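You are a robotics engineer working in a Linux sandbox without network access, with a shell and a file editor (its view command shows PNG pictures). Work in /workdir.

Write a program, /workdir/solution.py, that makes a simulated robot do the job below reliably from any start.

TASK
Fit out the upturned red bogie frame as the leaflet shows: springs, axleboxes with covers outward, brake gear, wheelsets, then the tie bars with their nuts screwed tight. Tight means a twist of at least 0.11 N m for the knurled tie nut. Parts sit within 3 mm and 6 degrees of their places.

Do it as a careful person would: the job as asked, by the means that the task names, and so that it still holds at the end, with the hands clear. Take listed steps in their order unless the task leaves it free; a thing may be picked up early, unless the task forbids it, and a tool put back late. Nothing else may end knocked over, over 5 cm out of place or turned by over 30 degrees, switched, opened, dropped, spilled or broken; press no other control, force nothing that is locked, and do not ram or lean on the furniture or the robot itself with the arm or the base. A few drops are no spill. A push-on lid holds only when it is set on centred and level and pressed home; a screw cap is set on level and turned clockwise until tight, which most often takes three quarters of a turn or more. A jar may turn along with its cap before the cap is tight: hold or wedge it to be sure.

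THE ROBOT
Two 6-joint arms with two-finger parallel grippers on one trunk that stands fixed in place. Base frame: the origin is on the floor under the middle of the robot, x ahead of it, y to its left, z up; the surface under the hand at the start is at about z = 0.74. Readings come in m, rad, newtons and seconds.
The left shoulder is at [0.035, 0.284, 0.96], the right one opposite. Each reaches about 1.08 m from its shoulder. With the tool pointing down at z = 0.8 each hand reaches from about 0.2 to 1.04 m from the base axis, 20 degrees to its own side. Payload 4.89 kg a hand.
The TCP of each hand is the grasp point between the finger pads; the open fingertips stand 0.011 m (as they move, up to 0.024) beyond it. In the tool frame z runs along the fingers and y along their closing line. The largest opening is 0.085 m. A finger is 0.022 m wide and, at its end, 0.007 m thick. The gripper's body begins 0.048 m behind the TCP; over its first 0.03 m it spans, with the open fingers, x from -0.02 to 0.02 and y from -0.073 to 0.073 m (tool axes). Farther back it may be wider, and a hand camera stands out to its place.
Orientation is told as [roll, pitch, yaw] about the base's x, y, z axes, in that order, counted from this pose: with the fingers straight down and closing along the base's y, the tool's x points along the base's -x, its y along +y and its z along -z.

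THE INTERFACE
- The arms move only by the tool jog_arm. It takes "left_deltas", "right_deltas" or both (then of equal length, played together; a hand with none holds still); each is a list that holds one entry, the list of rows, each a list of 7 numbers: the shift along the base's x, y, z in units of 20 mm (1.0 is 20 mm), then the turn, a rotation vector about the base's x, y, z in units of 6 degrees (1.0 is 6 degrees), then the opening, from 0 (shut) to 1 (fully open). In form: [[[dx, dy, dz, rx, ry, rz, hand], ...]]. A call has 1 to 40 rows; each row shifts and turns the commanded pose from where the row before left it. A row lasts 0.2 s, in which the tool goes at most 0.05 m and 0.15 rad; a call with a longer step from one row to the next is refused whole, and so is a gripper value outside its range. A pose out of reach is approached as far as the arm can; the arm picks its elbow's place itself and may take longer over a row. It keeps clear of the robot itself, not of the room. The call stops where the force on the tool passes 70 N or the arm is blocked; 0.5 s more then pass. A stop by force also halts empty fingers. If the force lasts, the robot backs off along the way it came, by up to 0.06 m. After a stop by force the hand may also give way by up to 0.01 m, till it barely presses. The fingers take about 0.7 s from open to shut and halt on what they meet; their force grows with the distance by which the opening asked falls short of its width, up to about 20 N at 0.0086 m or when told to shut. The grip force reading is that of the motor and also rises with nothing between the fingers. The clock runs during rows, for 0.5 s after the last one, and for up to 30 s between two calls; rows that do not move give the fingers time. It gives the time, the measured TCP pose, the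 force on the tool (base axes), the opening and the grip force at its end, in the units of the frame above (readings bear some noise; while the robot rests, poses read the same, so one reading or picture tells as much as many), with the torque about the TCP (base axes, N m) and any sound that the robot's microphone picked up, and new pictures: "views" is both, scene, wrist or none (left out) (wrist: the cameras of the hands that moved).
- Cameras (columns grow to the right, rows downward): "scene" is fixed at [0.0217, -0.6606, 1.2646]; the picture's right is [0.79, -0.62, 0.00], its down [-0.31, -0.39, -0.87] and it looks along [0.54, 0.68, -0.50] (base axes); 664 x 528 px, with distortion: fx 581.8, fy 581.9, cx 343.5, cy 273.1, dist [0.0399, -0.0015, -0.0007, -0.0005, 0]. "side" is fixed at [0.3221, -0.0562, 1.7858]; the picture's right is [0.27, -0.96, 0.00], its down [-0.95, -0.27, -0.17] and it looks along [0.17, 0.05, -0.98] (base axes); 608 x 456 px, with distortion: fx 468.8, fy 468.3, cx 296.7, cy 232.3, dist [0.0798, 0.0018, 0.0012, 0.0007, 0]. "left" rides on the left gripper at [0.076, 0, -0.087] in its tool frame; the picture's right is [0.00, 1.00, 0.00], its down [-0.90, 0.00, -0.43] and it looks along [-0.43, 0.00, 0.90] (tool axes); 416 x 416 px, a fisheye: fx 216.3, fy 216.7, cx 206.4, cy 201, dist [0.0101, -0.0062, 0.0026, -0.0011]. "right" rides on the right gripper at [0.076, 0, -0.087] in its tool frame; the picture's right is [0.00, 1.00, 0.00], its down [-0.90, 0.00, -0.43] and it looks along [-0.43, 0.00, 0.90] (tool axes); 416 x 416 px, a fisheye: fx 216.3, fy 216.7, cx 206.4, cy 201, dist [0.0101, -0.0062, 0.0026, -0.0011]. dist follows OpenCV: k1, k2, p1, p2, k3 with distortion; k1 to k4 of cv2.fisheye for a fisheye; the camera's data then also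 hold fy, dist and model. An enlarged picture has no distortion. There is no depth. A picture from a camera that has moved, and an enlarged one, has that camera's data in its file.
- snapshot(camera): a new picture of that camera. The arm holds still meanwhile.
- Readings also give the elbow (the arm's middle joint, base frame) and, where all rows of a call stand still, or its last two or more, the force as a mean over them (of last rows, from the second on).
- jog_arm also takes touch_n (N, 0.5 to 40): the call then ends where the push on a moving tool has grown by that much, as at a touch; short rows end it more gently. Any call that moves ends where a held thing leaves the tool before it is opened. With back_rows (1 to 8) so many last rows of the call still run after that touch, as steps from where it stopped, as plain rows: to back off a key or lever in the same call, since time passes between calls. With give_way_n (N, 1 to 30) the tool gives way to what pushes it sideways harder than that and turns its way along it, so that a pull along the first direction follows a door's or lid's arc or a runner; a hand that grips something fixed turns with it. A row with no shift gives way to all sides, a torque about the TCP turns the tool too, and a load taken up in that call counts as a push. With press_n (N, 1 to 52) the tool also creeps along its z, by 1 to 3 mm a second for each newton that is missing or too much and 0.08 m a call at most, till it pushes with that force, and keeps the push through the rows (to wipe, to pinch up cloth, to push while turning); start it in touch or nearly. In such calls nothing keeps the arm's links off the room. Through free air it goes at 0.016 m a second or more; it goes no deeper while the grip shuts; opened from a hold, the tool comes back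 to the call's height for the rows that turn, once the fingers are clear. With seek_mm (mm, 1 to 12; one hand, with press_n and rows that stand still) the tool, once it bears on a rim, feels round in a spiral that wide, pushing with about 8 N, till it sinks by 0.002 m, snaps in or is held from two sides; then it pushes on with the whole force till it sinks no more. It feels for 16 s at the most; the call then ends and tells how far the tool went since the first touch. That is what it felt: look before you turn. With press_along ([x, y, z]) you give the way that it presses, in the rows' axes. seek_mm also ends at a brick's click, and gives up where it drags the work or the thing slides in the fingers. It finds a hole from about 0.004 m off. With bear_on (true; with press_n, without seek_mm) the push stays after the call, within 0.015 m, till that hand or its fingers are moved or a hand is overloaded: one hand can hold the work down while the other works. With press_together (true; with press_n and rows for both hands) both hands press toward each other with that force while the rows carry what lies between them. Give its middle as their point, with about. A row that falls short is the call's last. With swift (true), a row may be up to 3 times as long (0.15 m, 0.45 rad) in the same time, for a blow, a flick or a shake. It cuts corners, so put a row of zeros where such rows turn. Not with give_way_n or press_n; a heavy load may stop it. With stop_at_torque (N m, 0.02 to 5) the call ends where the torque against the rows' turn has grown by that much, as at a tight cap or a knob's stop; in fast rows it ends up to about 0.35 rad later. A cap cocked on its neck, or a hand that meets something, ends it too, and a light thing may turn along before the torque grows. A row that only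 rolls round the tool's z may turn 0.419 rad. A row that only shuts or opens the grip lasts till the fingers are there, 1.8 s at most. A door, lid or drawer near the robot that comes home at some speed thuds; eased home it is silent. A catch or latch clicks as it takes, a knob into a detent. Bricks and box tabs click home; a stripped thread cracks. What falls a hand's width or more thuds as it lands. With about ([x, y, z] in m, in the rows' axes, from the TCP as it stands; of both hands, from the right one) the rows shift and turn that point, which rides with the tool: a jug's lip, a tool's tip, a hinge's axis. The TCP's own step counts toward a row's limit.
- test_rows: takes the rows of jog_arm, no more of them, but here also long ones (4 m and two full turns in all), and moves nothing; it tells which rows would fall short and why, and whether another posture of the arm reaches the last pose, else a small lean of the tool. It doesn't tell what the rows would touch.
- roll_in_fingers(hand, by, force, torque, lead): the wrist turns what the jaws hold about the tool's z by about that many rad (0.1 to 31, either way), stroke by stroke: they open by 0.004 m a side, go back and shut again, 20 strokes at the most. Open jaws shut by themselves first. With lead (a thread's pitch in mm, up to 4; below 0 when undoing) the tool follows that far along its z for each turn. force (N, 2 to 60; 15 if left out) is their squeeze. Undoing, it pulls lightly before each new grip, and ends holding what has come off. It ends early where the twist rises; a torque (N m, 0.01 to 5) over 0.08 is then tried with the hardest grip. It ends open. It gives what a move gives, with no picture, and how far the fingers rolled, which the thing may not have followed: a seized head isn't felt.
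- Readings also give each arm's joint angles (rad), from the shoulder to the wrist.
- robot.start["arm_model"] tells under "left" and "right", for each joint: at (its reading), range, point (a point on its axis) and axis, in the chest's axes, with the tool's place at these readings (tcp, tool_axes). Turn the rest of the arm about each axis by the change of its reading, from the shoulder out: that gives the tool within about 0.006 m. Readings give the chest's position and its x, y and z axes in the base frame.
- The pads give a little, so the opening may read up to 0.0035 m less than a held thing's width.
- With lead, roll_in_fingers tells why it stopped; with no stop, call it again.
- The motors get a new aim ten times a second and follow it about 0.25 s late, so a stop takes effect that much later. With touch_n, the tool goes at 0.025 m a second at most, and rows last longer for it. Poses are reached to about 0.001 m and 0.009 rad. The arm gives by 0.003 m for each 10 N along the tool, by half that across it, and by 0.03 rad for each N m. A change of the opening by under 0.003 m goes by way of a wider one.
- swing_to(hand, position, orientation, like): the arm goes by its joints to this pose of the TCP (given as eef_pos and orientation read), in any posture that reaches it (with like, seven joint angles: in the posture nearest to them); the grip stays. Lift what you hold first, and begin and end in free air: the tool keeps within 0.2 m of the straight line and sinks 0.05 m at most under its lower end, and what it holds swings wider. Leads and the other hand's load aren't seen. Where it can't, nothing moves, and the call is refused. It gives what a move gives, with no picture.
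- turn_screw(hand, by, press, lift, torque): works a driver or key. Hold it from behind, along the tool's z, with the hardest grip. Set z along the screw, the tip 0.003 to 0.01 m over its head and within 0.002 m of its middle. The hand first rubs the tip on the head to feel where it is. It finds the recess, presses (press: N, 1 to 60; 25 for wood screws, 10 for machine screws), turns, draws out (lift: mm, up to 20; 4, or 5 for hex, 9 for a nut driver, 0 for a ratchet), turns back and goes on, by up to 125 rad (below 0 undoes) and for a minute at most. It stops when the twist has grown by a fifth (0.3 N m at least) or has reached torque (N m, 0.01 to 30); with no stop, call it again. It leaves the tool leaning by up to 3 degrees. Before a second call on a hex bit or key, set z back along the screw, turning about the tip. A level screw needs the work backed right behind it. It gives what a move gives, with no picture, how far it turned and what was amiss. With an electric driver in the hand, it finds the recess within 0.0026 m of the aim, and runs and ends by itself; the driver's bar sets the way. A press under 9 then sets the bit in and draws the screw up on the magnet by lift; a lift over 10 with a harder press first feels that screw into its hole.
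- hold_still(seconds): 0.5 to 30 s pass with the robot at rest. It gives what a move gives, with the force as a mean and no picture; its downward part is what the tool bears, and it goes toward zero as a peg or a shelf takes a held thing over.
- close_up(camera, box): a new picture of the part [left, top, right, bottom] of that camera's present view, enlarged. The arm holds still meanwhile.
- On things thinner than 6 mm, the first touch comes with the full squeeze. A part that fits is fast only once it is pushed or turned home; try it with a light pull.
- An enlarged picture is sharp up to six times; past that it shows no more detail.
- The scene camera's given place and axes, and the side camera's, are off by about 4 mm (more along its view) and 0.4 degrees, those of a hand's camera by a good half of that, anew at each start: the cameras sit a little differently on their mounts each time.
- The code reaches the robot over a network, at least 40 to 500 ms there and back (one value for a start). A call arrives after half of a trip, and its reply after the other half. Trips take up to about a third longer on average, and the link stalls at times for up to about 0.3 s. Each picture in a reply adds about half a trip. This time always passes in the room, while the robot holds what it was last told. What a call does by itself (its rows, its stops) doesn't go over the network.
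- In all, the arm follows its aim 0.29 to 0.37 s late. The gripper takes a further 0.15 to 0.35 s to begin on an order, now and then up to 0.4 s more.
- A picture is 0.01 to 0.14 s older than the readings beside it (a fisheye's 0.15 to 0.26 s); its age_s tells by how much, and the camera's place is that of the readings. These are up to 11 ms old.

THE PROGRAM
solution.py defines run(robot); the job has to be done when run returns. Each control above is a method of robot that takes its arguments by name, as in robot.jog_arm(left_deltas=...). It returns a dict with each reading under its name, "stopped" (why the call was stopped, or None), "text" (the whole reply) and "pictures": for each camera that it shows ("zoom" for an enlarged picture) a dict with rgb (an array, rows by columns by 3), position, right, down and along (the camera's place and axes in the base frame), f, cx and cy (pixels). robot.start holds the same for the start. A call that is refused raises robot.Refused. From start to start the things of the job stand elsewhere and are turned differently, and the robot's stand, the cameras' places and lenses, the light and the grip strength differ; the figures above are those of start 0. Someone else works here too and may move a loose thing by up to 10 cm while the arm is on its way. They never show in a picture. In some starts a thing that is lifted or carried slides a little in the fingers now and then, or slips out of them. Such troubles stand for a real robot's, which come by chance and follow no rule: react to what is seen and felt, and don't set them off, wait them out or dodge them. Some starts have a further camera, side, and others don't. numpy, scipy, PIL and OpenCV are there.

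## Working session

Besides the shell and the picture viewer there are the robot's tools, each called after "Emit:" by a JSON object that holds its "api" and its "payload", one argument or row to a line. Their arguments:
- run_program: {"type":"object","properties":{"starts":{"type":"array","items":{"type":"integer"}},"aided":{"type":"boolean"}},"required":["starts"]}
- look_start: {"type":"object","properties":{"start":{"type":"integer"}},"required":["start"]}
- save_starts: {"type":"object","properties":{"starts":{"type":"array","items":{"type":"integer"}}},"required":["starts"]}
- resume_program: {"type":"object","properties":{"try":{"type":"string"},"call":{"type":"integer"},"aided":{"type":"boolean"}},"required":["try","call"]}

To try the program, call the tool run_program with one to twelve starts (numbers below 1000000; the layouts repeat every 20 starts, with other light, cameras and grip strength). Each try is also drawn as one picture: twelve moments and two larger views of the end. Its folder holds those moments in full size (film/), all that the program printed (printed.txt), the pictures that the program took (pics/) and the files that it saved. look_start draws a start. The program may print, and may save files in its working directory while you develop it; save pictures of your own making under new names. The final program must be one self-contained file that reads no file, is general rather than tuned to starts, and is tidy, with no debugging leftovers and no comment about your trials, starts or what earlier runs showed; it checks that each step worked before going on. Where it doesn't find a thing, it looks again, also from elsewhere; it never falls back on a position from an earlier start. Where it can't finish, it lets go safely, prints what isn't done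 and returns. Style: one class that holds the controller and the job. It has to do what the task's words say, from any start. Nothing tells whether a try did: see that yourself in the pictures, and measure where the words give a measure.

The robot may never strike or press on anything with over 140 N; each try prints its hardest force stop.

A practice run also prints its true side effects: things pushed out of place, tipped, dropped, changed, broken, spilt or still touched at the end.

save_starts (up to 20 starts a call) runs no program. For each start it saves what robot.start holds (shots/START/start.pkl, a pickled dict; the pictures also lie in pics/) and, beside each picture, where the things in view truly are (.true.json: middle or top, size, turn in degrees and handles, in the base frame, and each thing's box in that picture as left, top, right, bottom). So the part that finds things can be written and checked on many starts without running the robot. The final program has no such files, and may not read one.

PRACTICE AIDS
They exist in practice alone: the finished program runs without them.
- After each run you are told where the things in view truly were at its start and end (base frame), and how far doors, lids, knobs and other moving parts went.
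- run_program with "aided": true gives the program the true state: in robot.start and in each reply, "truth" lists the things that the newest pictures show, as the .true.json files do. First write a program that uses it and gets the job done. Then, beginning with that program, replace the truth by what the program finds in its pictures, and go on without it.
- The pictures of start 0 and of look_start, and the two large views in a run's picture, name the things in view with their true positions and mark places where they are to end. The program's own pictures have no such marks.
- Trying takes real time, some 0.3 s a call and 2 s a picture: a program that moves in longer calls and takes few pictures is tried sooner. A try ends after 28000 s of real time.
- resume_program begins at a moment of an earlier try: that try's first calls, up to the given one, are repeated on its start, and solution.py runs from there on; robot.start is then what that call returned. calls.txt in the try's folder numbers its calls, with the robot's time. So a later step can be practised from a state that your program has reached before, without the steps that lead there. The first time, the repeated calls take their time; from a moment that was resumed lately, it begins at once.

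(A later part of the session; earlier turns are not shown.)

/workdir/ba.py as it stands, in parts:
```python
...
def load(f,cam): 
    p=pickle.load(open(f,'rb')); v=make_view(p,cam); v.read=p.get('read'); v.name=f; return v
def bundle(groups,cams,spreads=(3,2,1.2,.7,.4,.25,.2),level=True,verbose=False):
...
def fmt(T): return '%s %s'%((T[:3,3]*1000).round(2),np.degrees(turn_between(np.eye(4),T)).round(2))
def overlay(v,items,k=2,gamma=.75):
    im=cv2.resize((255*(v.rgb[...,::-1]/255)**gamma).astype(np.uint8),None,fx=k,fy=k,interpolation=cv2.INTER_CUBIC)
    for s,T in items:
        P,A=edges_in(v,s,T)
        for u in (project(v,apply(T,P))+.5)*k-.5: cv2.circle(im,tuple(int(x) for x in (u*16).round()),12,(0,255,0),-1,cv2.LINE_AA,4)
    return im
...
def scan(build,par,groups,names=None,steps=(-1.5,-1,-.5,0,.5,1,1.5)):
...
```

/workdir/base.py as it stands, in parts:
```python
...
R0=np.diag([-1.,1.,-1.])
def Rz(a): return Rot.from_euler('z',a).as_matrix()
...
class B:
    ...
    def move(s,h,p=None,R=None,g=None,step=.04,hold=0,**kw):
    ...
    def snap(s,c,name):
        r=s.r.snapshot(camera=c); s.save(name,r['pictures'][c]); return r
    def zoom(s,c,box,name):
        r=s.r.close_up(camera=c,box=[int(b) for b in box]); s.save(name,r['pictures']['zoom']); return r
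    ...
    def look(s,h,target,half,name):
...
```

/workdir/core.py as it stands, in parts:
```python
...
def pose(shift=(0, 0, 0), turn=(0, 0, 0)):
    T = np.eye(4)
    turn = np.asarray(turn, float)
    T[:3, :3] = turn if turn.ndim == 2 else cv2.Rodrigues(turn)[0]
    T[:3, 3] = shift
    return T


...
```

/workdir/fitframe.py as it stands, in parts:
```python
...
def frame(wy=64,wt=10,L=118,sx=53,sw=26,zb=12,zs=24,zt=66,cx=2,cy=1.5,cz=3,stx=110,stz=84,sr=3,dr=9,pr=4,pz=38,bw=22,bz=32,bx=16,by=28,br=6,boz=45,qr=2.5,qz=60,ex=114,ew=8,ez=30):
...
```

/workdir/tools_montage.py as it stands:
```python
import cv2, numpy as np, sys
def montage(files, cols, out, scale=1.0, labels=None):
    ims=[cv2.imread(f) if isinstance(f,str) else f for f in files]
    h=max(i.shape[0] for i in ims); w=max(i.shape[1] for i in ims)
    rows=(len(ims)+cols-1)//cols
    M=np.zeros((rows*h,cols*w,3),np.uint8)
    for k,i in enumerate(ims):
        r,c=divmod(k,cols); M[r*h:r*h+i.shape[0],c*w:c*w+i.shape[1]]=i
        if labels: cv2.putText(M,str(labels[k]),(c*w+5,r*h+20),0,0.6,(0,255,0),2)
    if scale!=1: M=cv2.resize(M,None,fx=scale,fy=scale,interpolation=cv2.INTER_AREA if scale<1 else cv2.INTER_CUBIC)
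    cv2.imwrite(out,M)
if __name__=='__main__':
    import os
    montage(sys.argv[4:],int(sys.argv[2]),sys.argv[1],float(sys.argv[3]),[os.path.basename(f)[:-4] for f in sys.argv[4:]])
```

View /workdir/tmp/a.png

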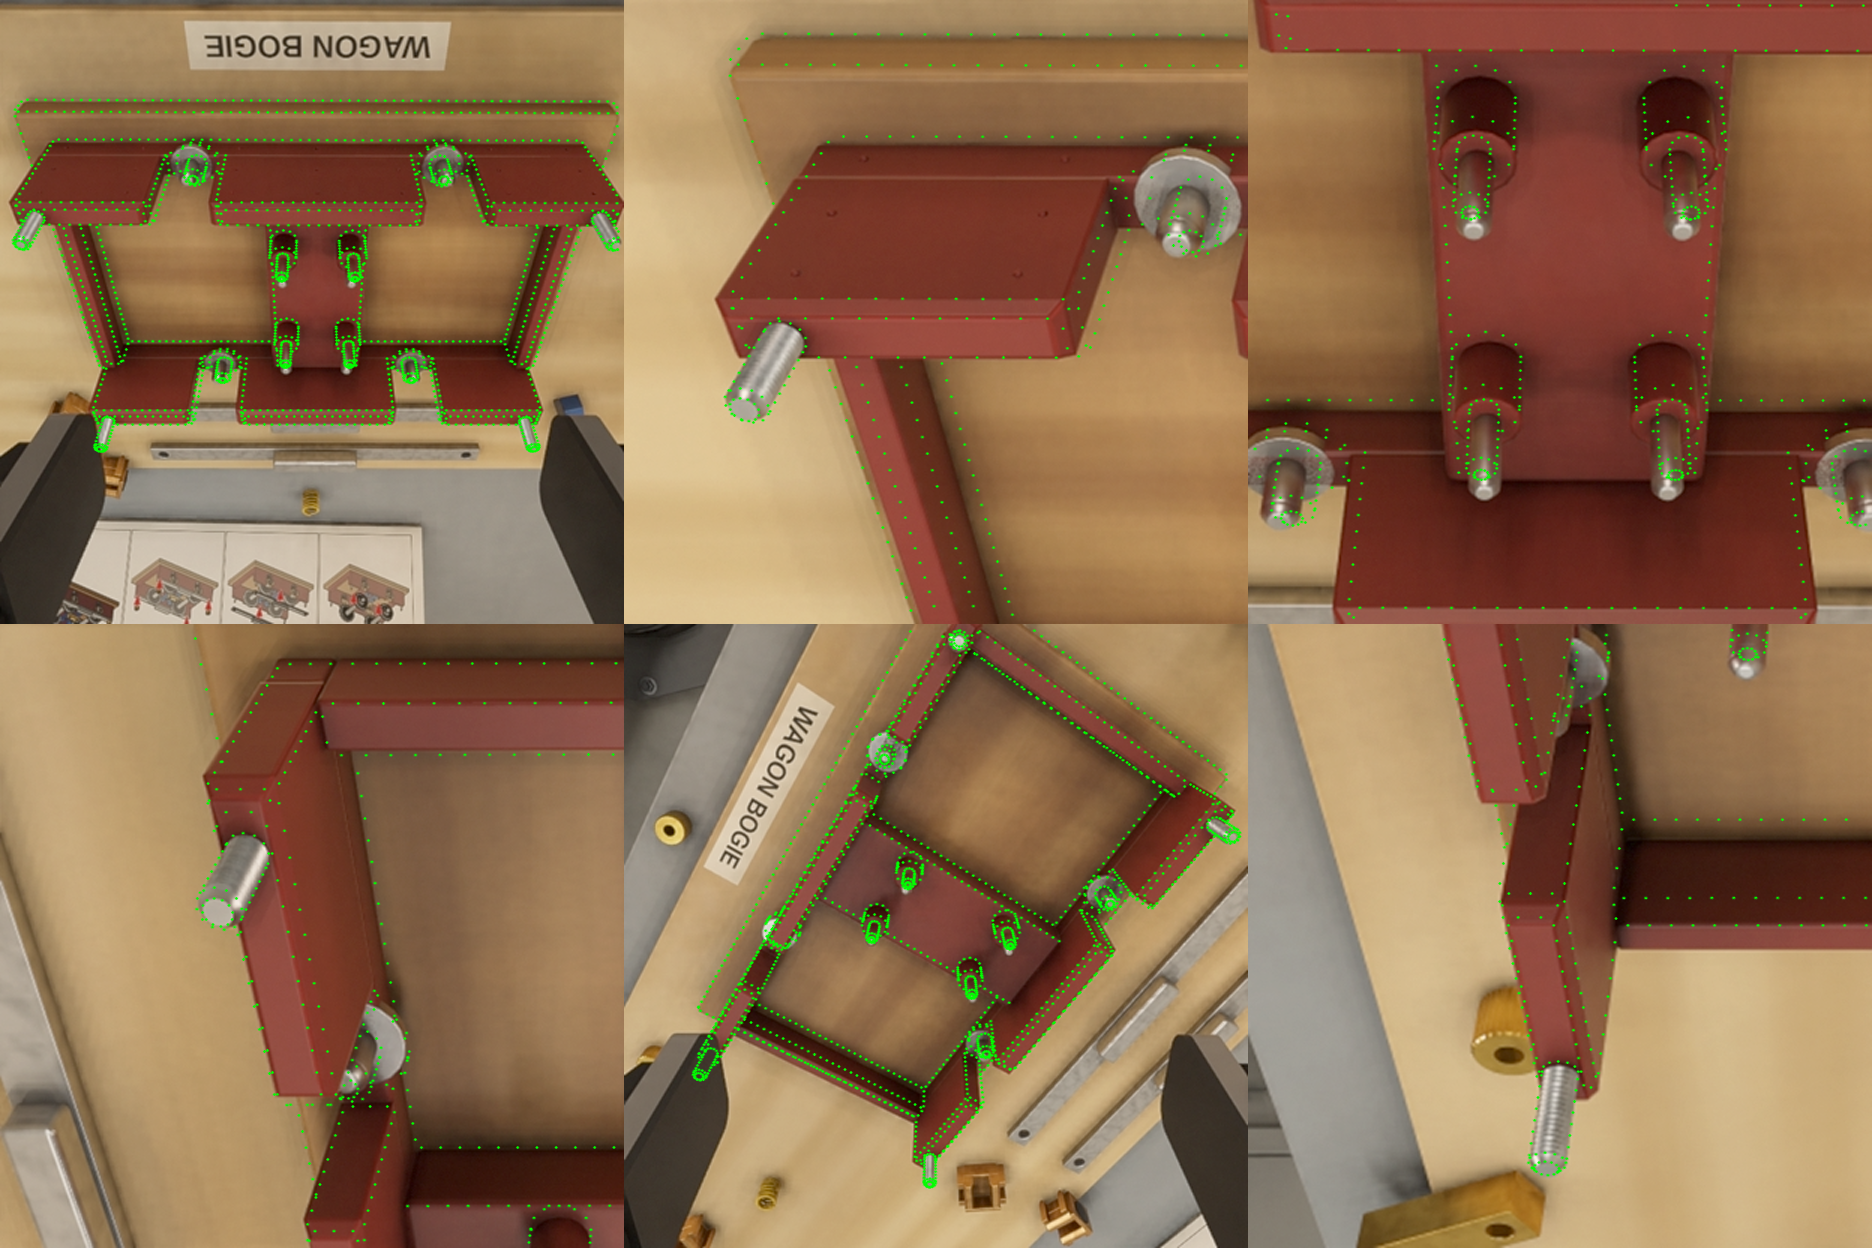

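```bash
cd /workdir; cat > fitframe2.py <<'E'
from fitframe import *
import inspect,time
par={k:v.default for k,v in inspect.signature(frame).parameters.items()}
par.update(zb=14,sx=54,sw=24,bz=34,boz=48,qz=64,ez=32,ex=113,ew=8,bx=15.5,br=5.5,pr=3.5)
cam=Record(fix=np.eye(4)); d='runs/003_start0/'
V=[load(f'{d}fr{i}_{k}.pkl',cam) for i in range(6) for k in ('a','b','c')]
g=Record(s=frame(**par),T=pose([.505,0,.749],-Z*np.pi/2),views=V)
for steps in [(-2,-1,-.5,0,.5,1,2),(-1,-.5,-.25,0,.25,.5,1)]:
    g.s=frame(**par); bundle([g],[cam],(2,1,.5,.3,.2)); print(fmt(g.T),fmt(cam.fix),np.round(g.scores,2))
    scan(frame,par,[g],steps=steps)
g.s=frame(**par); bundle([g],[cam],(1,.5,.3,.2)); print(fmt(g.T),fmt(cam.fix),np.round(g.scores,2))
print(par)
for i in range(6):
    h=Record(s=g.s,T=g.T,views=V[3*i:3*i+3]); bundle([h],[],(.5,.3,.2)); print(fmt(h.T),np.round(h.scores,2))
montage([overlay(V[i],[(g.s,g.T)],1.5) for i in (3,5,7)],3,'tmp/a.png')
E
time python3 fitframe2.py | tail -11
```

```text
 0.45 0.61 0.61 0.53]
wy 64 [-1091  -520  -158     0  -230  -619 -1144] | wt 9.75 [-320  -67    0   -6  -95 -234 -520] | L 119.0 [-102  -69  -44  -33   -8    0  -32] | sx 54.5 [-314  -89  -14    0  -57 -147 -327] | sw 25.5 [-96 -44 -22  -6  -2   0 -21] | zb 14 [ -93  -42  -15    0   -6  -34 -101] | zs 25.25 [-78 -37 -27 -11   0  -7 -13] | zt 66 [-179  -45   -5    0  -40 -114 -268] | cx 2 [-43 -16  -4   0  -9 -14 -49] | cy 1.5 [-286 -169  -84    0  -53 -128 -250] | cz 3.75 [-125  -57  -26   -1    0  -84 -106] | stx 109.25 [-185 -133  -80  -28    0  -21 -133] | stz 83.5 [ -24    0   -8  -26  -53  -74 -100] | sr 3 [-229 -141  -35    0 -110 -222 -286] | dr 9 [-141  -91  -32    0  -26  -85 -140] | pr 3.75 [-157  -40    0  -30  -96 -146 -196] | pz 38.75 [-19 -18 -17  -6   0  -2 -24] | bw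 23 [-97 -89 -49   0 -11 -65 -70] | bz 33.5 [-34 -22  -6   0  -6 -21 -57] | bx 15.25 [ -45  -19    0  -16  -85 -180 -307] | by 28 [-391 -154  -30    0  -75 -201 -393] | br 5.75 [-292 -198 -118  -44    0  -47 -239] | boz 47.75 [-40 -20 -12  -3   0  -3 -23] | qr 2.5 [-224 -138  -61    0  -23 -104 -207] | qz 63.25 [-39  -6  -2  -1   0  -2  -2] | ex 115 [-290 -132  -40    0  -59 -165 -285] | ew 7 [-164  -78  -23    0    0  -21 -131] | ez 33.75 [ -85   -4    0  -20  -56  -99 -167] | 
[ 5.0467e+02 -9.0000e-02  7.4948e+02] [  0.    0.  -90.3] [-0.27 -0.73  1.18] [-0.09 -0.32  0.18] [0.62 0.44 0.54 0.64 0.55 0.5  0.66 0.7  0.52 0.64 0.6  0.51 0.52 0.66
 0.49 0.64 0.67 0.6 ]
{'wy': 64, 'wt': 9.75, 'L': 119.0, 'sx': 54.5, 'sw': 25.5, 'zb': 14, 'zs': 25.25, 'zt': 66, 'cx': 2, 'cy': 1.5, 'cz': 3.75, 'stx': 109.25, 'stz': 83.5, 'sr': 3, 'dr': 9, 'pr': 3.75, 'pz': 38.75, 'bw': 23, 'bz': 33.5, 'bx': 15.25, 'by': 28, 'br': 5.75, 'boz': 47.75, 'qr': 2.5, 'qz': 63.25, 'ex': 115, 'ew': 7, 'ez': 33.75}
[504.63   0.   749.48] [  0.     0.   -90.23] [0.62 0.47 0.53]
[ 5.0441e+02 -6.0000e-02  7.4979e+02] [  0.    0.  -90.3] [0.67 0.54 0.5 ]
[ 5.0466e+02 -1.3000e-01  7.4982e+02] [  0.    0.  -90.3] [0.66 0.66 0.56]
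[ 5.0472e+02 -1.5000e-01  7.4941e+02] [  0.     0.   -90.33] [0.65 0.61 0.52]
[ 5.0480e+02 -3.2000e-01  7.4911e+02] [  0.     0.   -90.33] [0.55 0.71 0.47]
[ 5.0467e+02 -1.6000e-01  7.4937e+02] [  0.     0.   -90.29] [0.65 0.66 0.6 ]
real	3m20.783s
user	6m34.973s
sys	0m1.014s
```

View /workdir/tmp/a.png

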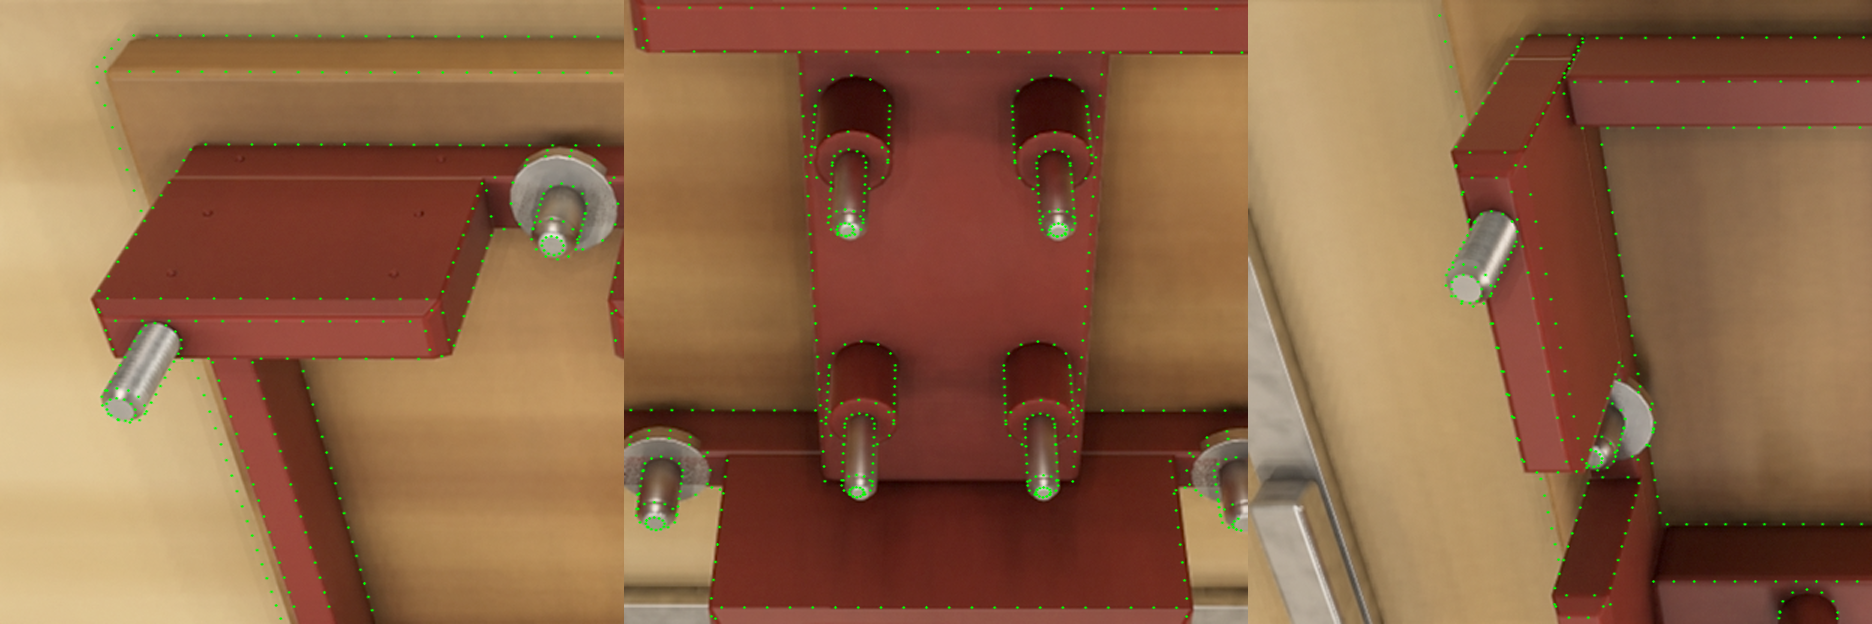

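```bash
cd /workdir; cat base.py > solution.py; cat >> solution.py <<'E'
import time,os
def run(robot):
    b=B(robot); rng=np.random.default_rng(0)
    print(os.cpu_count(),os.getcwd())
    b.move('left',[.5,.45,1.05])
    h='right'
    def jog(d,rv=(0,0,0),g=1.,hold=0,**kw):
        t=time.time()
        b.last=robot.jog_arm(right_deltas=[[[*map(float,np.array(d)/.02),*map(float,np.degrees(rv)/6),g]]+[[0,0,0,0,0,0,g]]*hold],**kw)
    def err(p,R):
        q,Q=b.pose(h); return p-q,Rot.from_matrix(R@Q.T).as_rotvec()
    for k in range(4):
        p=np.array([.55,-.1,.92])+rng.uniform(-.05,.05,3); R=Rz(rng.uniform(-1,1))@R0
        b.cmd[h][:2]=b.pose(h); b.move(h,p,R)
        for i in range(5):
            e,r=err(p,R)
            if i==0: jog([0,0,0])
            else: jog(e,r)
            e,r=err(p,R); print('   ',(e*1e3).round(1),(r*1e3).round(0),end='')
        print()
    for st in (.2,.5):
      q0=b.pose(h)[0]
      for i in range(8):
        jog([st*1e-3*(1 if i<4 else -1),0,0]); print(((b.pose(h)[0]-q0)*1e3).round(1),end='')
      print()
    for g in (1,.7,.45,.3,.16,0):
        b.cmd[h][:2]=b.pose(h); b.move(h,[.46,-.24,.785],Rz(np.pi/2)@R0,g,hold=5)
        b.snap(h,f'fing{g}'); b.zoom(h,[80,130,336,350],f'fingz{g}')
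        b.zoom('scene',[320,230,490,410],f'fings{g}')
        r=b.move(h,[.46,-.24,.752],step=.001,touch_n=3)
        if g==0: print(r['text'])
        b.move(h,[.46,-.24,.785])
    b.move(h,[.46,-.24,.95],g=1)
    F=np.array([.505,0,.80])
    for i,yaw in enumerate(np.linspace(-1.6,2.6,16)):
        tgt=F+rng.uniform(-1,1,3)*[.05,.1,0]
        R=Rot.from_rotvec(rng.uniform(-.35,.35,3)*[1,1,0]).as_matrix()@Rz(yaw)@R0
        cam=tgt-rng.uniform(.24,.36)*R@np.array([-.43+rng.uniform(-.1,.3),rng.uniform(-.25,.25),.9028])
        b.cmd[h][:2]=b.pose(h)
        if i==0: b.move(h,None,R0)
        b.move(h,cam-R@np.array([.076,0,-.087]),R,hold=2)
        b.look(h,tgt,.09,f'cal{i}')
E
```

```text
(no output)
```

Emit:
{"api": "run_program", "payload": {
  "starts": [0],
  "aided": true
}}

```text
start 0: the program ran to its end; ended at 143 s after 111 calls; force stops 0; side effects: none; picture: runs/004_start0/film.png
truly, at the start (base frame, m): bogie frame middle [0.505, 0.0, 0.791], turned -90.0 degrees; yellow coil spring middle [0.554, -0.337, 0.758], turned 161.0 degrees; bronze axlebox middle [0.746, -0.249, 0.75], turned 103.0 degrees; yellow coil spring middle [0.762, -0.003, 0.749], turned 3.0 degrees; bronze axlebox middle [0.711, -0.153, 0.759], turned 162.0 degrees; yellow coil spring middle [0.524, -0.246, 0.758], turned 13.0 degrees; bronze axlebox middle [0.643, -0.161, 0.759], turned 37.0 degrees; yellow coil spring middle [0.552, -0.388, 0.758], turned 41.0 degrees; bronze axlebox middle [0.495, -0.319, 0.759], turned 58.0 degrees; wheelset middle [0.5, 0.314, 0.78], turned -90.0 degrees; tie bar middle [0.642, 0.0, 0.757], turned -90.0 degrees; blue brake beam middle [0.677, 0.186, 0.761], turned -69.0 degrees; wheelset middle [0.5, 0.214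, 0.78], turned -90.0 degrees; tie bar middle [0.688, 0.0, 0.757], turned -90.0 degrees; blue brake beam middle [0.7, 0.309, 0.761], turned 141.0 degrees; brass brake link middle [0.39, -0.266, 0.754], turned 27.0 degrees
truly, at the end (base frame, m): bogie frame middle [0.505, 0.0, 0.791], turned -90.0 degrees; yellow coil spring middle [0.554, -0.337, 0.758], turned 161.0 degrees; bronze axlebox middle [0.746, -0.249, 0.75], turned 103.0 degrees; yellow coil spring middle [0.762, -0.003, 0.749], turned 3.0 degrees; bronze axlebox middle [0.711, -0.153, 0.759], turned 162.0 degrees; yellow coil spring middle [0.524, -0.246, 0.758], turned 13.0 degrees; bronze axlebox middle [0.643, -0.161, 0.759], turned 37.0 degrees; yellow coil spring middle [0.552, -0.388, 0.758], turned 41.0 degrees; bronze axlebox middle [0.495, -0.319, 0.759], turned 58.0 degrees; wheelset middle [0.5, 0.314, 0.78], turned -90.0 degrees; tie bar middle [0.642, 0.0, 0.757], turned -90.0 degrees; blue brake beam middle [0.677, 0.186, 0.761], turned -69.0 degrees; wheelset middle [0.5, 0.214, 0.78], turned -90.0 degrees; tie bar middle [0.688, 0.0, 0.757], turned -90.0 degrees; blue brake beam middle [0.7, 0.309, 0.761], turned 141.0 degrees; brass brake link middle [0.39, -0.266, 0.754], turned 27.0 degrees
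and): the force on the tool changed by as much as was asked; the commanded pose now lies on the row's line, as far along as the tool got
right t 99.4 cmd [ 0.46  -0.24   0.785] err [-0.6 -0.7 -0.1] [-0.   -0.11 -0.  ] F [0.6, 1.1, 0.4] gap 0.0002 15.1 None
right t 101.2 cmd [ 0.46 -0.24  0.95] err [-1.  -0.2 -0.5] [-0.23 -0.4   0.  ] F [0.2, -0.1, -0.5] gap 0.0852 0.0 None
right t 104.3 cmd [ 0.459  -0.2402  0.9495] err [0.1 0.  0.5] [ 0.11  0.11 -0.11] F [0.2, 0.7, 0.1] gap 0.0852 0.2 None
right t 107.9 cmd [0.4587 0.0303 0.9846] err [ 1.13 -0.79 -0.11] [ 0.21 -0.07  0.19] F [0.1, -0.1, -0.2] gap 0.0852 0.0 None
right t 110.2 cmd [0.4662 0.1272 0.9808] err [-0.62  0.33  1.04] [-0.26 -0.09  0.13] F [0.4, -0.4, -0.2] gap 0.0852 0.0 None
right t 112.7 cmd [ 0.5304 -0.0576  0.9957] err [ 0.06 -0.78 -1.39] [-0.    0.14 -0.2 ] F [-0.3, 0.5, 0.5] gap 0.0852 0.0 None
right t 115.2 cmd [0.5398 0.0493 1.0066] err [-0.34  1.17  0.04] [ 0.28 -0.21  0.09] F [0.3, 0.2, -0.7] gap 0.0852 0.0 None
right t 117.2 cmd [ 0.4899 -0.013   0.9388] err [-0.64 -0.8   1.48] [-0.23  0.24 -0.19] F [-0.2, -0.2, -0.5] gap 0.0852 0.0 None
right t 119.3 cmd [0.4577 0.0303 1.0219] err [ 0.3   0.91 -0.08] [ 0.27 -0.21  0.16] F [0.1, 0.2, -0.1] gap 0.0852 0.1 None
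right t 121.6 cmd [ 0.5579 -0.0404  0.9658] err [ 0.36 -1.04 -0.03] [-0.18 -0.07  0.05] F [-0.4, 0.6, 0.0] gap 0.0852 0.0 None
right t 123.9 cmd [ 0.5627 -0.0206  0.9995] err [ 0.38 -0.08 -0.23] [ 0.19  0.03 -0.04] F [0.2, 0.0, 0.3] gap 0.0852 0.0 None
right t 126.6 cmd [0.368  0.0333 1.0243] err [0.95 0.87 0.46] [-0.29  0.27 -0.42] F [-0.7, 0.7, 0.9] gap 0.0852 0.0 None
right t 128.8 cmd [0.4715 0.0193 1.0194] err [ 0.47 -0.45 -1.27] [0.31 0.13 0.08] F [-0.6, -0.8, 0.0] gap 0.0852 0.0 None
right t 130.9 cmd [ 0.52   -0.0496  0.9871] err [-1.27 -0.61  0.23] [ 0.12 -0.48  0.13] F [0.5, 0.0, -0.3] gap 0.0852 0.2 None
right t 133.2 cmd [0.4645 0.0765 0.9746] err [ 0.68  0.46 -0.23] [-0.09  0.29  0.07] F [0.4, -0.1, -0.1] gap 0.0852 0.0 None
right t 135.5 cmd [ 0.4799 -0.0241  0.9981] err [0.19 0.29 0.28] [ 0.03 -0.21  0.16] F [0.6, -0.4, -1.7] gap 0.0852 0.0 None
right t 138.0 cmd [ 0.5431 -0.084   0.9623] err [0.12 0.19 0.67] [-0.37 -0.12 -0.14] F [0.5, 0.3, -0.5] gap 0.0852 0.1 None
right t 140.2 cmd [ 0.4258 -0.1499  0.9291] err [-0.63  1.03 -0.07] [-0.12  0.33  0.26] F [0.8, -0.7, 0.3] gap 0.0852 0.1 None
right t 142.7 cmd [ 0.4588 -0.0939  0.953 ] err [ 0.64 -0.26  0.02] [ 0.19 -0.23 -0.12] F [0.6, 0.6, 0.9] gap 0.0852 0.0 None
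```

```bash
cd /workdir; head -24 runs/004_start0/printed.txt; cd runs/004_start0;  python3 ../../tools_montage.py ../../tmp/a.png 4 .9 fingz{1,0.45,0.16,0}.png fings{1,0.45,0.16,0}.png; python3 -c "
import cv2
a=cv2.imread('/workdir/tmp/a.png'); cv2.imwrite('/workdir/tmp/a.png',(255*(a/255)**.6).astype('uint8'))"
```

```text
2 /workdir/runs/004_start0
left t 2.5 cmd [0.5  0.45 1.05] err [-0.4 -0.7 -0.3] [-0.11 -0.11 -0.  ] F [-0.2, 0.8, -0.5] gap 0.0851 0.0 None
right t 5.0 cmd [ 0.5637 -0.123   0.8741] err [ 0.5  -0.58 -0.8 ] [-0.04  0.25  0.17] F [0.3, 0.7, 0.4] gap 0.0853 0.1 None
    [-0.5  0.7  0.7] [-1. -3. -3.]    [ 0.2  0.4 -0. ] [3. 4. 5.]    [-0.2 -0.7 -0.4] [-2. -2. -4.]    [ 0.5  0.1 -0.4] [-2. -1.  5.]    [0.5 0.2 0.6] [ 4.  4. -4.]
right t 12.8 cmd [ 0.5813 -0.0587  0.9307] err [0.07 0.62 0.34] [-0.21 -0.1   0.23] F [-0.4, -0.4, 0.7] gap 0.0853 0.2 None
    [-0.2 -0.5 -0.4] [ 2.  3. -2.]    [-0.3 -0.5 -0.5] [-4. -4. -2.]    [0.3 0.4 0.5] [3. 4. 9.]    [ 0.7  0.4 -0.4] [-4. -4. -2.]    [-0.3 -0.3 -0.3] [ 2.  3. -2.]
right t 20.7 cmd [ 0.5544 -0.0565  0.9516] err [-0.16  0.19 -0.89] [ 0.15  0.3  -0.14] F [-0.2, 0.3, 0.5] gap 0.0853 0.1 None
    [ 0.1 -0.1  0.8] [-2. -6. -2.]    [ 0.1 -0.3 -0.2] [ 3.  2. -2.]    [ 0.2 -0.4 -0.3] [-10.  -1.  -2.]    [-0.6  0.2 -0.4] [ 3.  2. -2.]    [-0.2  1.   0.6] [3. 2. 7.]
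right t 27.1 cmd [ 0.5857 -0.1466  0.943 ] err [ 0.16  0.34 -0.07] [-0.07  0.2   0.15] F [0.0, -0.3, -0.2] gap 0.0853 0.0 None
    [ 0.1 -0.5 -0.1] [ 2. -2. -3.]    [ 0.1 -0.5 -0.1] [ 2. -2. -3.]    [-0.7  0.2 -0.1] [-4.  3.  6.]    [ 0.9  0.3 -0.3] [ 2. -2. -3.]    [ 0.4 -0.6  0.1] [ 2. -2. -3.]
[0. 0. 0.][0. 0. 0.][ 1.1 -0.7 -1.1][ 1.6  0.2 -0.8][ 1.  -0.7 -0.8][ 1.  -0.7 -0.8][ 1.  -0.7 -0.8][ 1.  -0.7 -0.8]
[0. 0. 0.][-0.1  0.   0. ][1.3 0.4 0.1][1.4 0.4 0. ][1.4 0.4 0. ][0.5 1.  0.9][-0.3  0.1 -0.1][-0.9  0.7  1. ]
right t 52.5 cmd [ 0.46  -0.24   0.785] err [ 1.  -0.3 -0.5] [ 0.06  0.23 -0.1 ] F [0.0, 0.6, 0.2] gap 0.0853 0.1 None
right t 59.6 cmd [ 0.46  -0.24   0.752] err [ 0.9 -0.6  7.9] [ 0.    0.11 -0.1 ] F [-0.3, 0.1, 0.9] gap 0.0853 0.2 stopped in row 27 (right hand): the force on the tool changed by as much as was asked; the commanded pose now lies on the row's line, as far along as the tool got
right t 60.6 cmd [ 0.46  -0.24   0.785] err [ 0.5 -0.2 -1. ] [ 0.06 -0.   -0.  ] F [0.8, -0.1, 0.0] gap 0.0853 0.0 None
right t 62.6 cmd [ 0.46  -0.24   0.785] err [0.5 0.1 0.9] [ 0.06  0.23 -0.1 ] F [0.9, -0.5, 0.5] gap 0.059 0.1 None
right t 68.2 cmd [ 0.46  -0.24   0.752] err [-0.9 -0.1 15.9] [ 0.    0.11 -0.1 ] F [-0.2, 0.2, 1.2] gap 0.059 0.1 stopped in row 20 (right hand): the force on the tool changed by as much as was asked; the commanded pose now lies on the row's line, as far along as the tool got
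right t 69.2 cmd [ 0.46  -0.24   0.785] err [-0.3 -0.3 -0.1] [ 0.06 -0.   -0.  ] F [0.4, -0.2, 0.4] gap 0.059 0.1 None
right t 71.2 cmd [ 0.46  -0.24   0.785] err [0.9 0.2 0.1] [-0.23 -0.17 -0.1 ] F [0.8, 0.2, 0.7] gap 0.0383 0.1 None
right t 76.0 cmd [ 0.46  -0.24   0.752] err [ 0.5  0.6 19.6] [-0.23 -0.17 -0.1 ] F [0.7, 1.0, 0.2] gap 0.038 0.1 stopped in row 16 (right hand): the force on the tool changed by as much as was asked; the commanded pose now lies on the row's line, as far along as the tool got
right t 77.0 cmd [ 0.46  -0.24   0.785] err [ 0.3  0.  -0.2] [-0.   -0.11  0.  ] F [-0.2, -0.2, -0.7] gap 0.0382 0.1 None
right t 78.9 cmd [ 0.46  -0.24   0.785] err [ 0.4  0.3 -0.2] [0.11 0.17 0.41] F [0.1, 0.1, -0.4] gap 0.0251 0.0 None
right t 83.6 cmd [ 0.46  -0.24   0.752] err [-0.1  0.7 20.9] [0.11 0.17 0.41] F [0.3, -0.5, -0.6] gap 0.0251 0.0 stopped in row 15 (right hand): the force on the tool changed by as much as was asked; the commanded pose now lies on the row's line, as far along as the tool got
right t 84.6 cmd [ 0.46  -0.24   0.785] err [ 0.2 -0.8 -0.4] [ 0.   -0.06 -0.  ] F [-0.6, 0.2, 1.2] gap 0.0251 0.1 None
```

View /workdir/tmp/a.png

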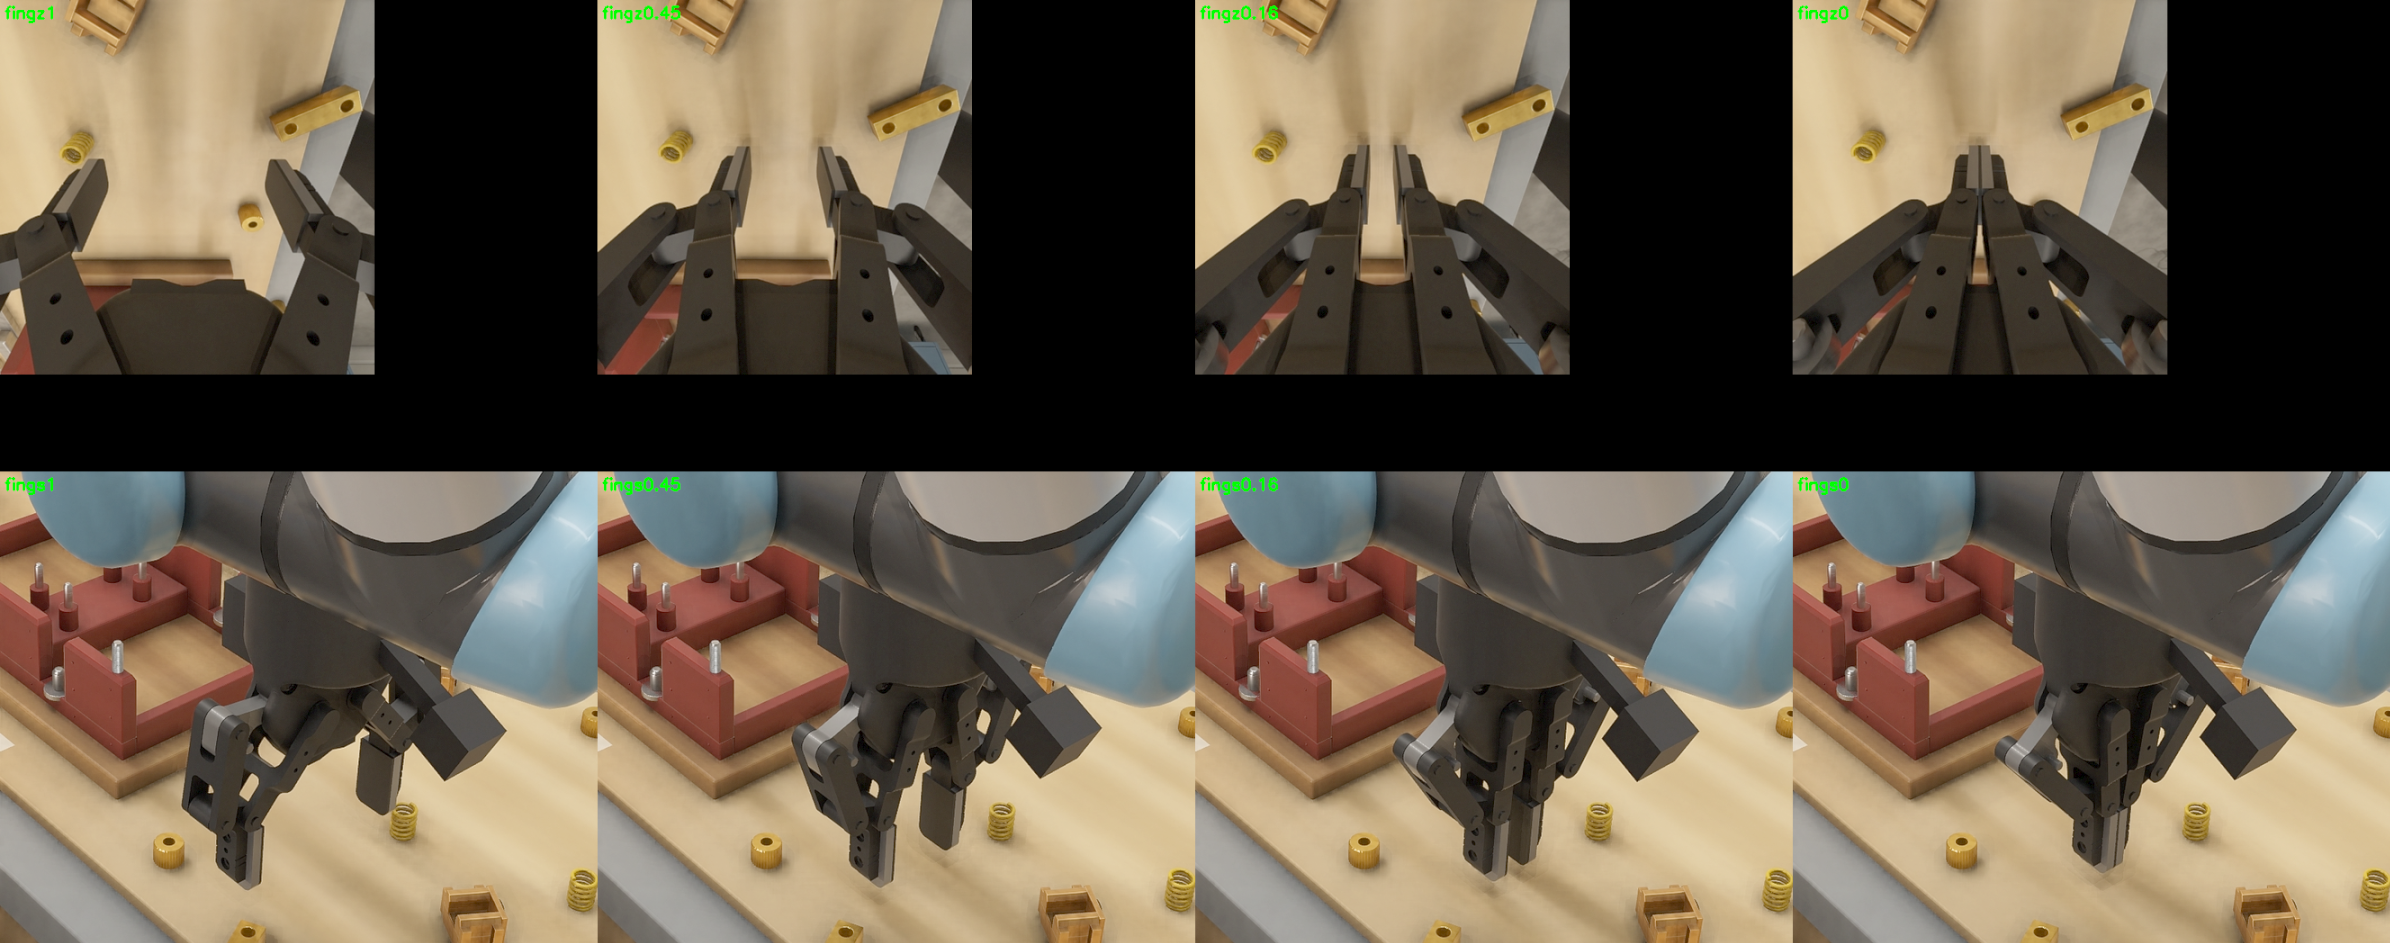

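```bash
cd /workdir; sed -n 25,50p runs/004_start0/printed.txt | cut -c1-150; cat > fitframe3.py <<'E'
from fitframe import *
par={'wy': 64, 'wt': 9.75, 'L': 119.0, 'sx': 54.5, 'sw': 25.5, 'zb': 14, 'zs': 25.25, 'zt': 66, 'cx': 2, 'cy': 1.5, 'cz': 3.75, 'stx': 109.25, 'stz': 83.5, 'sr': 3, 'dr': 9, 'pr': 3.75, 'pz': 38.75, 'bw': 23, 'bz': 33.5, 'bx': 15.25, 'by': 28, 'br': 5.75, 'boz': 47.75, 'qr': 2.5, 'qz': 63.25, 'ex': 115, 'ew': 7, 'ez': 33.75}
cam=Record(fix=np.eye(4))
V=[load(f'runs/004_start0/cal{i}.pkl',cam) for i in range(16)]
f0=[v.f for v in V]
for fs in (.995,1,1.005):
  for sc in (1,1.004,1.008,1.012):
    for v,f in zip(V,f0): v.f=f*fs
    g=Record(s=frame(**{k:x*sc for k,x in par.items()}),T=pose([.505,0,.749],-Z*np.pi/2),views=V)
    bundle([g],[cam],(1.5,.7,.4,.2)); print(fs,sc,fmt(g.T),fmt(cam.fix),np.mean(g.scores).round(4))
E
sed -i '1a np.set_printoptions(suppress=True,linewidth=200)' ba.py; export OPENBLAS_NUM_THREADS=1; time python3 fitframe3.py
cat base.py > solution.py; cat >> solution.py <<'E'
def fk(m,q):
    R=np.eye(3); t=np.zeros(3)
    for a,p,d in zip(m['axis'],m['point'],np.array(q)-m['at']):
        Q=Rot.from_rotvec(np.array(a)*d).as_matrix(); t=t+R@(p-Q@p); R=R@Q
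    return R@m['tcp']+t,R@np.array(m['tool_axes']).T
def run(robot):
    b=B(robot); h='right'; m=robot.start['arm_model'][h]
    b.move(h,[.55,-.1,.9])
    for j,st in((6,.0015),(5,.0015),(3,.0005),(0,.0005)):
        q=np.array(b.last[h+'_joint angles']); q0=q.copy(); P0,Q0=b.pose(h); out=[]
        for i in range(24):
            p,R=fk(m,q); q[j]+=st*(1 if i<12 else -1); p2,R2=fk(m,q)
            b.last=robot.jog_arm(right_deltas=[[[*map(float,(p2-p)/.02),*map(float,np.degrees(Rot.from_matrix(R2@R.T).as_rotvec())/6),1.]]])
            P,Q=b.pose(h)
            out.append((round((q[j]-q0[j])*1e3,1),round((b.last[h+'_joint angles'][j]-q0[j])*1e3),round(float((P-P0)@(p2-p))/(np.linalg.norm(p2-p)**2+1e-12)*st*1e3*(1 if i<12 else -1),1)))
        print(j,' '.join('%s:%s/%s'%o for o in out))
E
```

```text
right t 86.5 cmd [ 0.46  -0.24   0.785] err [-0.9 -0.2 -0.2] [ 0.06  0.23 -0.1 ] F [1.9, 0.4, -0.4] gap 0.0131 0.1 None
right t 91.0 cmd [ 0.46  -0.24   0.752] err [ 0.   0.5 21.2] [ 0.    0.23 -0.1 ] F [0.0, 0.3, 0.0] gap 0.0131 0.0 stopped in row 14 (right hand): the 
right t 92.0 cmd [ 0.46  -0.24   0.785] err [ 0.2 -0.8  0.1] [ 0.06 -0.11 -0.  ] F [-0.1, 0.0, 0.1] gap 0.0131 0.0 None
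right t 94.0 cmd [ 0.46  -0.24   0.785] err [-0.1  0.6  0. ] [ 0.06  0.23 -0.1 ] F [0.2, -0.2, 0.3] gap 0.0002 14.7 None
right t 98.4 cmd [ 0.46  -0.24   0.752] err [ 0.3  0.4 21. ] [ 0.06  0.23 -0.1 ] F [0.9, 0.1, 0.5] gap 0.0002 15.0 stopped in row 14 (right hand): the
time_s: 98.4
left_eef_pos: [0.4997, 0.4491, 1.0498]
left_orientation: [0.0, 0.0, 0.0]
left_contact_force: [-0.5, 1.1, 0.1]
left_moment: [0.02, 0.03, -0.01]
left_finger_gap: 0.0851
left_gripper_force: 0.0
left_joint angles: [-0.375, -0.147, 0.0, 1.944, 1.799, 1.571, -0.374]
left_elbow: [0.0034, 0.3906, 1.3811]
right_eef_pos: [0.4603, -0.2396, 0.773]
right_orientation: [0.004, -0.001, 1.569]
right_contact_force: [0.9, 0.1, 0.5]
right_moment: [-0.01, 0.03, 0.01]
right_finger_gap: 0.0002
right_gripper_force: 15.0
right_joint angles: [0.112, 0.326, 0.0, 2.332, 2.656, 1.569, -1.457]
right_elbow: [0.1933, -0.3992, 1.3649]
right joints allow a turn about the tool's z of: [4.363, -1.571]
chest position: [-0.0001, 0.0001, 0.96]
chest axes: [[1.0, 0.0, 0.0], [0.0, 1.0, 0.0], [0.0, 0.0, 1.0]]
stopped in row 14 (right hand): the force on the tool changed by as much as was asked; the commanded pose now lies on the row's line, as far along as 
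0.995 1 [504.5    0.22 750.25] [  0.     0.   -89.97] [-1.47  0.09  1.45] [ 0.03 -0.09 -0.14] 0.6121
0.995 1.004 [504.52   0.27 749.71] [ -0.     0.   -89.97] [-1.61 -0.11  1.12] [-0.   -0.06 -0.1 ] 0.6431
0.995 1.008 [504.53   0.29 749.13] [ -0.     0.   -89.97] [-1.54 -0.56  0.82] [-0.07 -0.06 -0.06] 0.629
0.995 1.012 [504.55   0.36 748.55] [ -0.     0.   -89.96] [-1.45 -1.23  0.53] [-0.18 -0.07 -0.03] 0.5799
1 1 [504.5    0.26 750.21] [  0.     0.   -89.96] [-1.25  0.11  0.14] [ 0.04 -0.13 -0.16] 0.6155
1 1.004 [504.53   0.27 749.67] [ -0.     0.   -89.97] [-1.45  0.02 -0.2 ] [ 0.02 -0.09 -0.11] 0.6462
1 1.008 [504.54   0.29 749.1 ] [ -0.     0.   -89.95] [-1.31 -0.44 -0.55] [-0.05 -0.1  -0.07] 0.6325
1 1.012 [504.58   0.36 748.51] [ -0.     0.   -89.95] [-1.01 -0.96 -0.85] [-0.13 -0.14 -0.04] 0.5822
1.005 1 [504.51   0.27 750.14] [  0.     0.   -89.95] [-1.12  0.15 -1.16] [ 0.05 -0.15 -0.17] 0.6138
1.005 1.004 [504.53   0.26 749.62] [ -0.     0.   -89.95] [-1.31  0.13 -1.54] [ 0.05 -0.11 -0.11] 0.6438
1.005 1.008 [504.56   0.28 749.05] [ -0.     0.   -89.94] [-1.15 -0.3  -1.93] [-0.03 -0.13 -0.08] 0.6309
1.005 1.012 [504.6    0.35 748.46] [ -0.     0.   -89.93] [-0.78 -0.84 -2.26] [-0.11 -0.18 -0.05] 0.5807
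real	0m18.336s
user	0m16.737s
sys	0m1.254s
```

Emit:
{"api": "run_program", "payload": {
  "starts": [0],
  "aided": true
}}

```text
start 0: the program ran to its end; ended at 96 s after 97 calls; force stops 0; side effects: none; picture: runs/005_start0/film.png
truly, at the start (base frame, m): bogie frame middle [0.505, 0.0, 0.791], turned -90.0 degrees; yellow coil spring middle [0.554, -0.337, 0.758], turned 161.0 degrees; bronze axlebox middle [0.746, -0.249, 0.75], turned 103.0 degrees; yellow coil spring middle [0.762, -0.003, 0.749], turned 3.0 degrees; bronze axlebox middle [0.711, -0.153, 0.759], turned 162.0 degrees; yellow coil spring middle [0.524, -0.246, 0.758], turned 13.0 degrees; bronze axlebox middle [0.643, -0.161, 0.759], turned 37.0 degrees; yellow coil spring middle [0.552, -0.388, 0.758], turned 41.0 degrees; bronze axlebox middle [0.495, -0.319, 0.759], turned 58.0 degrees; wheelset middle [0.5, 0.314, 0.78], turned -90.0 degrees; tie bar middle [0.642, 0.0, 0.757], turned -90.0 degrees; blue brake beam middle [0.677, 0.186, 0.761], turned -69.0 degrees; wheelset middle [0.5, 0.214, 0.78], turned -90.0 degrees; tie bar middle [0.688, 0.0, 0.757], turned -90.0 degrees; blue brake beam middle [0.7, 0.309, 0.761], turned 141.0 degrees; brass brake link middle [0.39, -0.266, 0.754], turned 27.0 degrees
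truly, at the end (base frame, m): bogie frame middle [0.505, 0.0, 0.791], turned -90.0 degrees; yellow coil spring middle [0.554, -0.337, 0.758], turned 161.0 degrees; bronze axlebox middle [0.746, -0.249, 0.75], turned 103.0 degrees; yellow coil spring middle [0.762, -0.003, 0.749], turned 3.0 degrees; bronze axlebox middle [0.711, -0.153, 0.759], turned 162.0 degrees; yellow coil spring middle [0.524, -0.246, 0.758], turned 13.0 degrees; bronze axlebox middle [0.643, -0.161, 0.759], turned 37.0 degrees; yellow coil spring middle [0.552, -0.388, 0.758], turned 41.0 degrees; bronze axlebox middle [0.495, -0.319, 0.759], turned 58.0 degrees; wheelset middle [0.5, 0.314, 0.78], turned -90.0 degrees; tie bar middle [0.642, 0.0, 0.757], turned -90.0 degrees; blue brake beam middle [0.677, 0.186, 0.761], turned -69.0 degrees; wheelset middle [0.5, 0.214, 0.78], turned -90.0 degrees; tie bar middle [0.688, 0.0, 0.757], turned -90.0 degrees; blue brake beam middle [0.7, 0.309, 0.761], turned 141.0 degrees; brass brake link middle [0.39, -0.266, 0.754], turned 27.0 degrees
right t 2.1 cmd [ 0.55 -0.1   0.9 ] err [-0.8 -0.4  0. ] [-0.23  0.11  0.  ] F [0.3, 1.0, -0.4] gap 0.0853 0.1 None
6 1.5:-1/-22.3 3.0:-1/97.8 4.5:-1/91.5 6.0:7/75.4 7.5:7/75.6 9.0:7/75.8 10.5:7/76.0 12.0:7/76.2 13.5:16/76.4 15.0:16/76.6 16.5:16/76.8 18.0:16/77.0 16.5:16/77.0 15.0:16/76.8 13.5:16/76.6 12.0:16/76.4 10.5:7/76.2 9.0:7/76.0 7.5:7/75.8 6.0:7/75.6 4.5:7/75.4 3.0:7/75.2 1.5:-3/-30.7 0.0:-1/-21.3
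5 1.5:0/0.0 3.0:0/0.4 4.5:0/0.0 6.0:0/3.6 7.5:7/3.2 9.0:7/3.2 10.5:7/9.0 12.0:12/8.6 13.5:12/8.6 15.0:12/8.6 16.5:14/16.1 18.0:19/15.4 16.5:19/12.1 15.0:19/8.9 13.5:12/9.0 12.0:12/9.0 10.5:12/7.2 9.0:12/3.2 7.5:12/3.3 6.0:12/3.3 4.5:7/3.6 3.0:0/0.1 1.5:0/0.5 0.0:0/-1.8
3 0.5:0/-0.1 1.0:5/2.4 1.5:5/2.4 2.0:5/2.4 2.5:5/2.4 3.0:4/2.4 3.5:9/4.5 4.0:9/4.5 4.5:9/4.5 5.0:9/4.5 5.5:9/4.5 6.0:12/6.4 5.5:12/6.4 5.0:9/4.3 4.5:9/4.2 4.0:9/4.2 3.5:9/4.2 3.0:7/3.4 2.5:4/2.5 2.0:5/2.4 1.5:5/2.4 1.0:5/2.4 0.5:0/1.0 0.0:0/-0.3
0 0.5:0/0.0 1.0:0/1.5 1.5:0/1.5 2.0:0/1.5 2.5:0/1.5 3.0:2/3.4 3.5:2/3.4 4.0:2/3.4 4.5:4/4.8 5.0:4/4.8 5.5:4/4.8 6.0:4/4.8 5.5:4/4.8 5.0:4/4.8 4.5:4/4.8 4.0:4/4.8 3.5:2/3.7 3.0:2/3.7 2.5:2/3.7 2.0:0/1.7 1.5:0/1.7 1.0:0/1.7 0.5:0/1.7 0.0:0/-0.0
```

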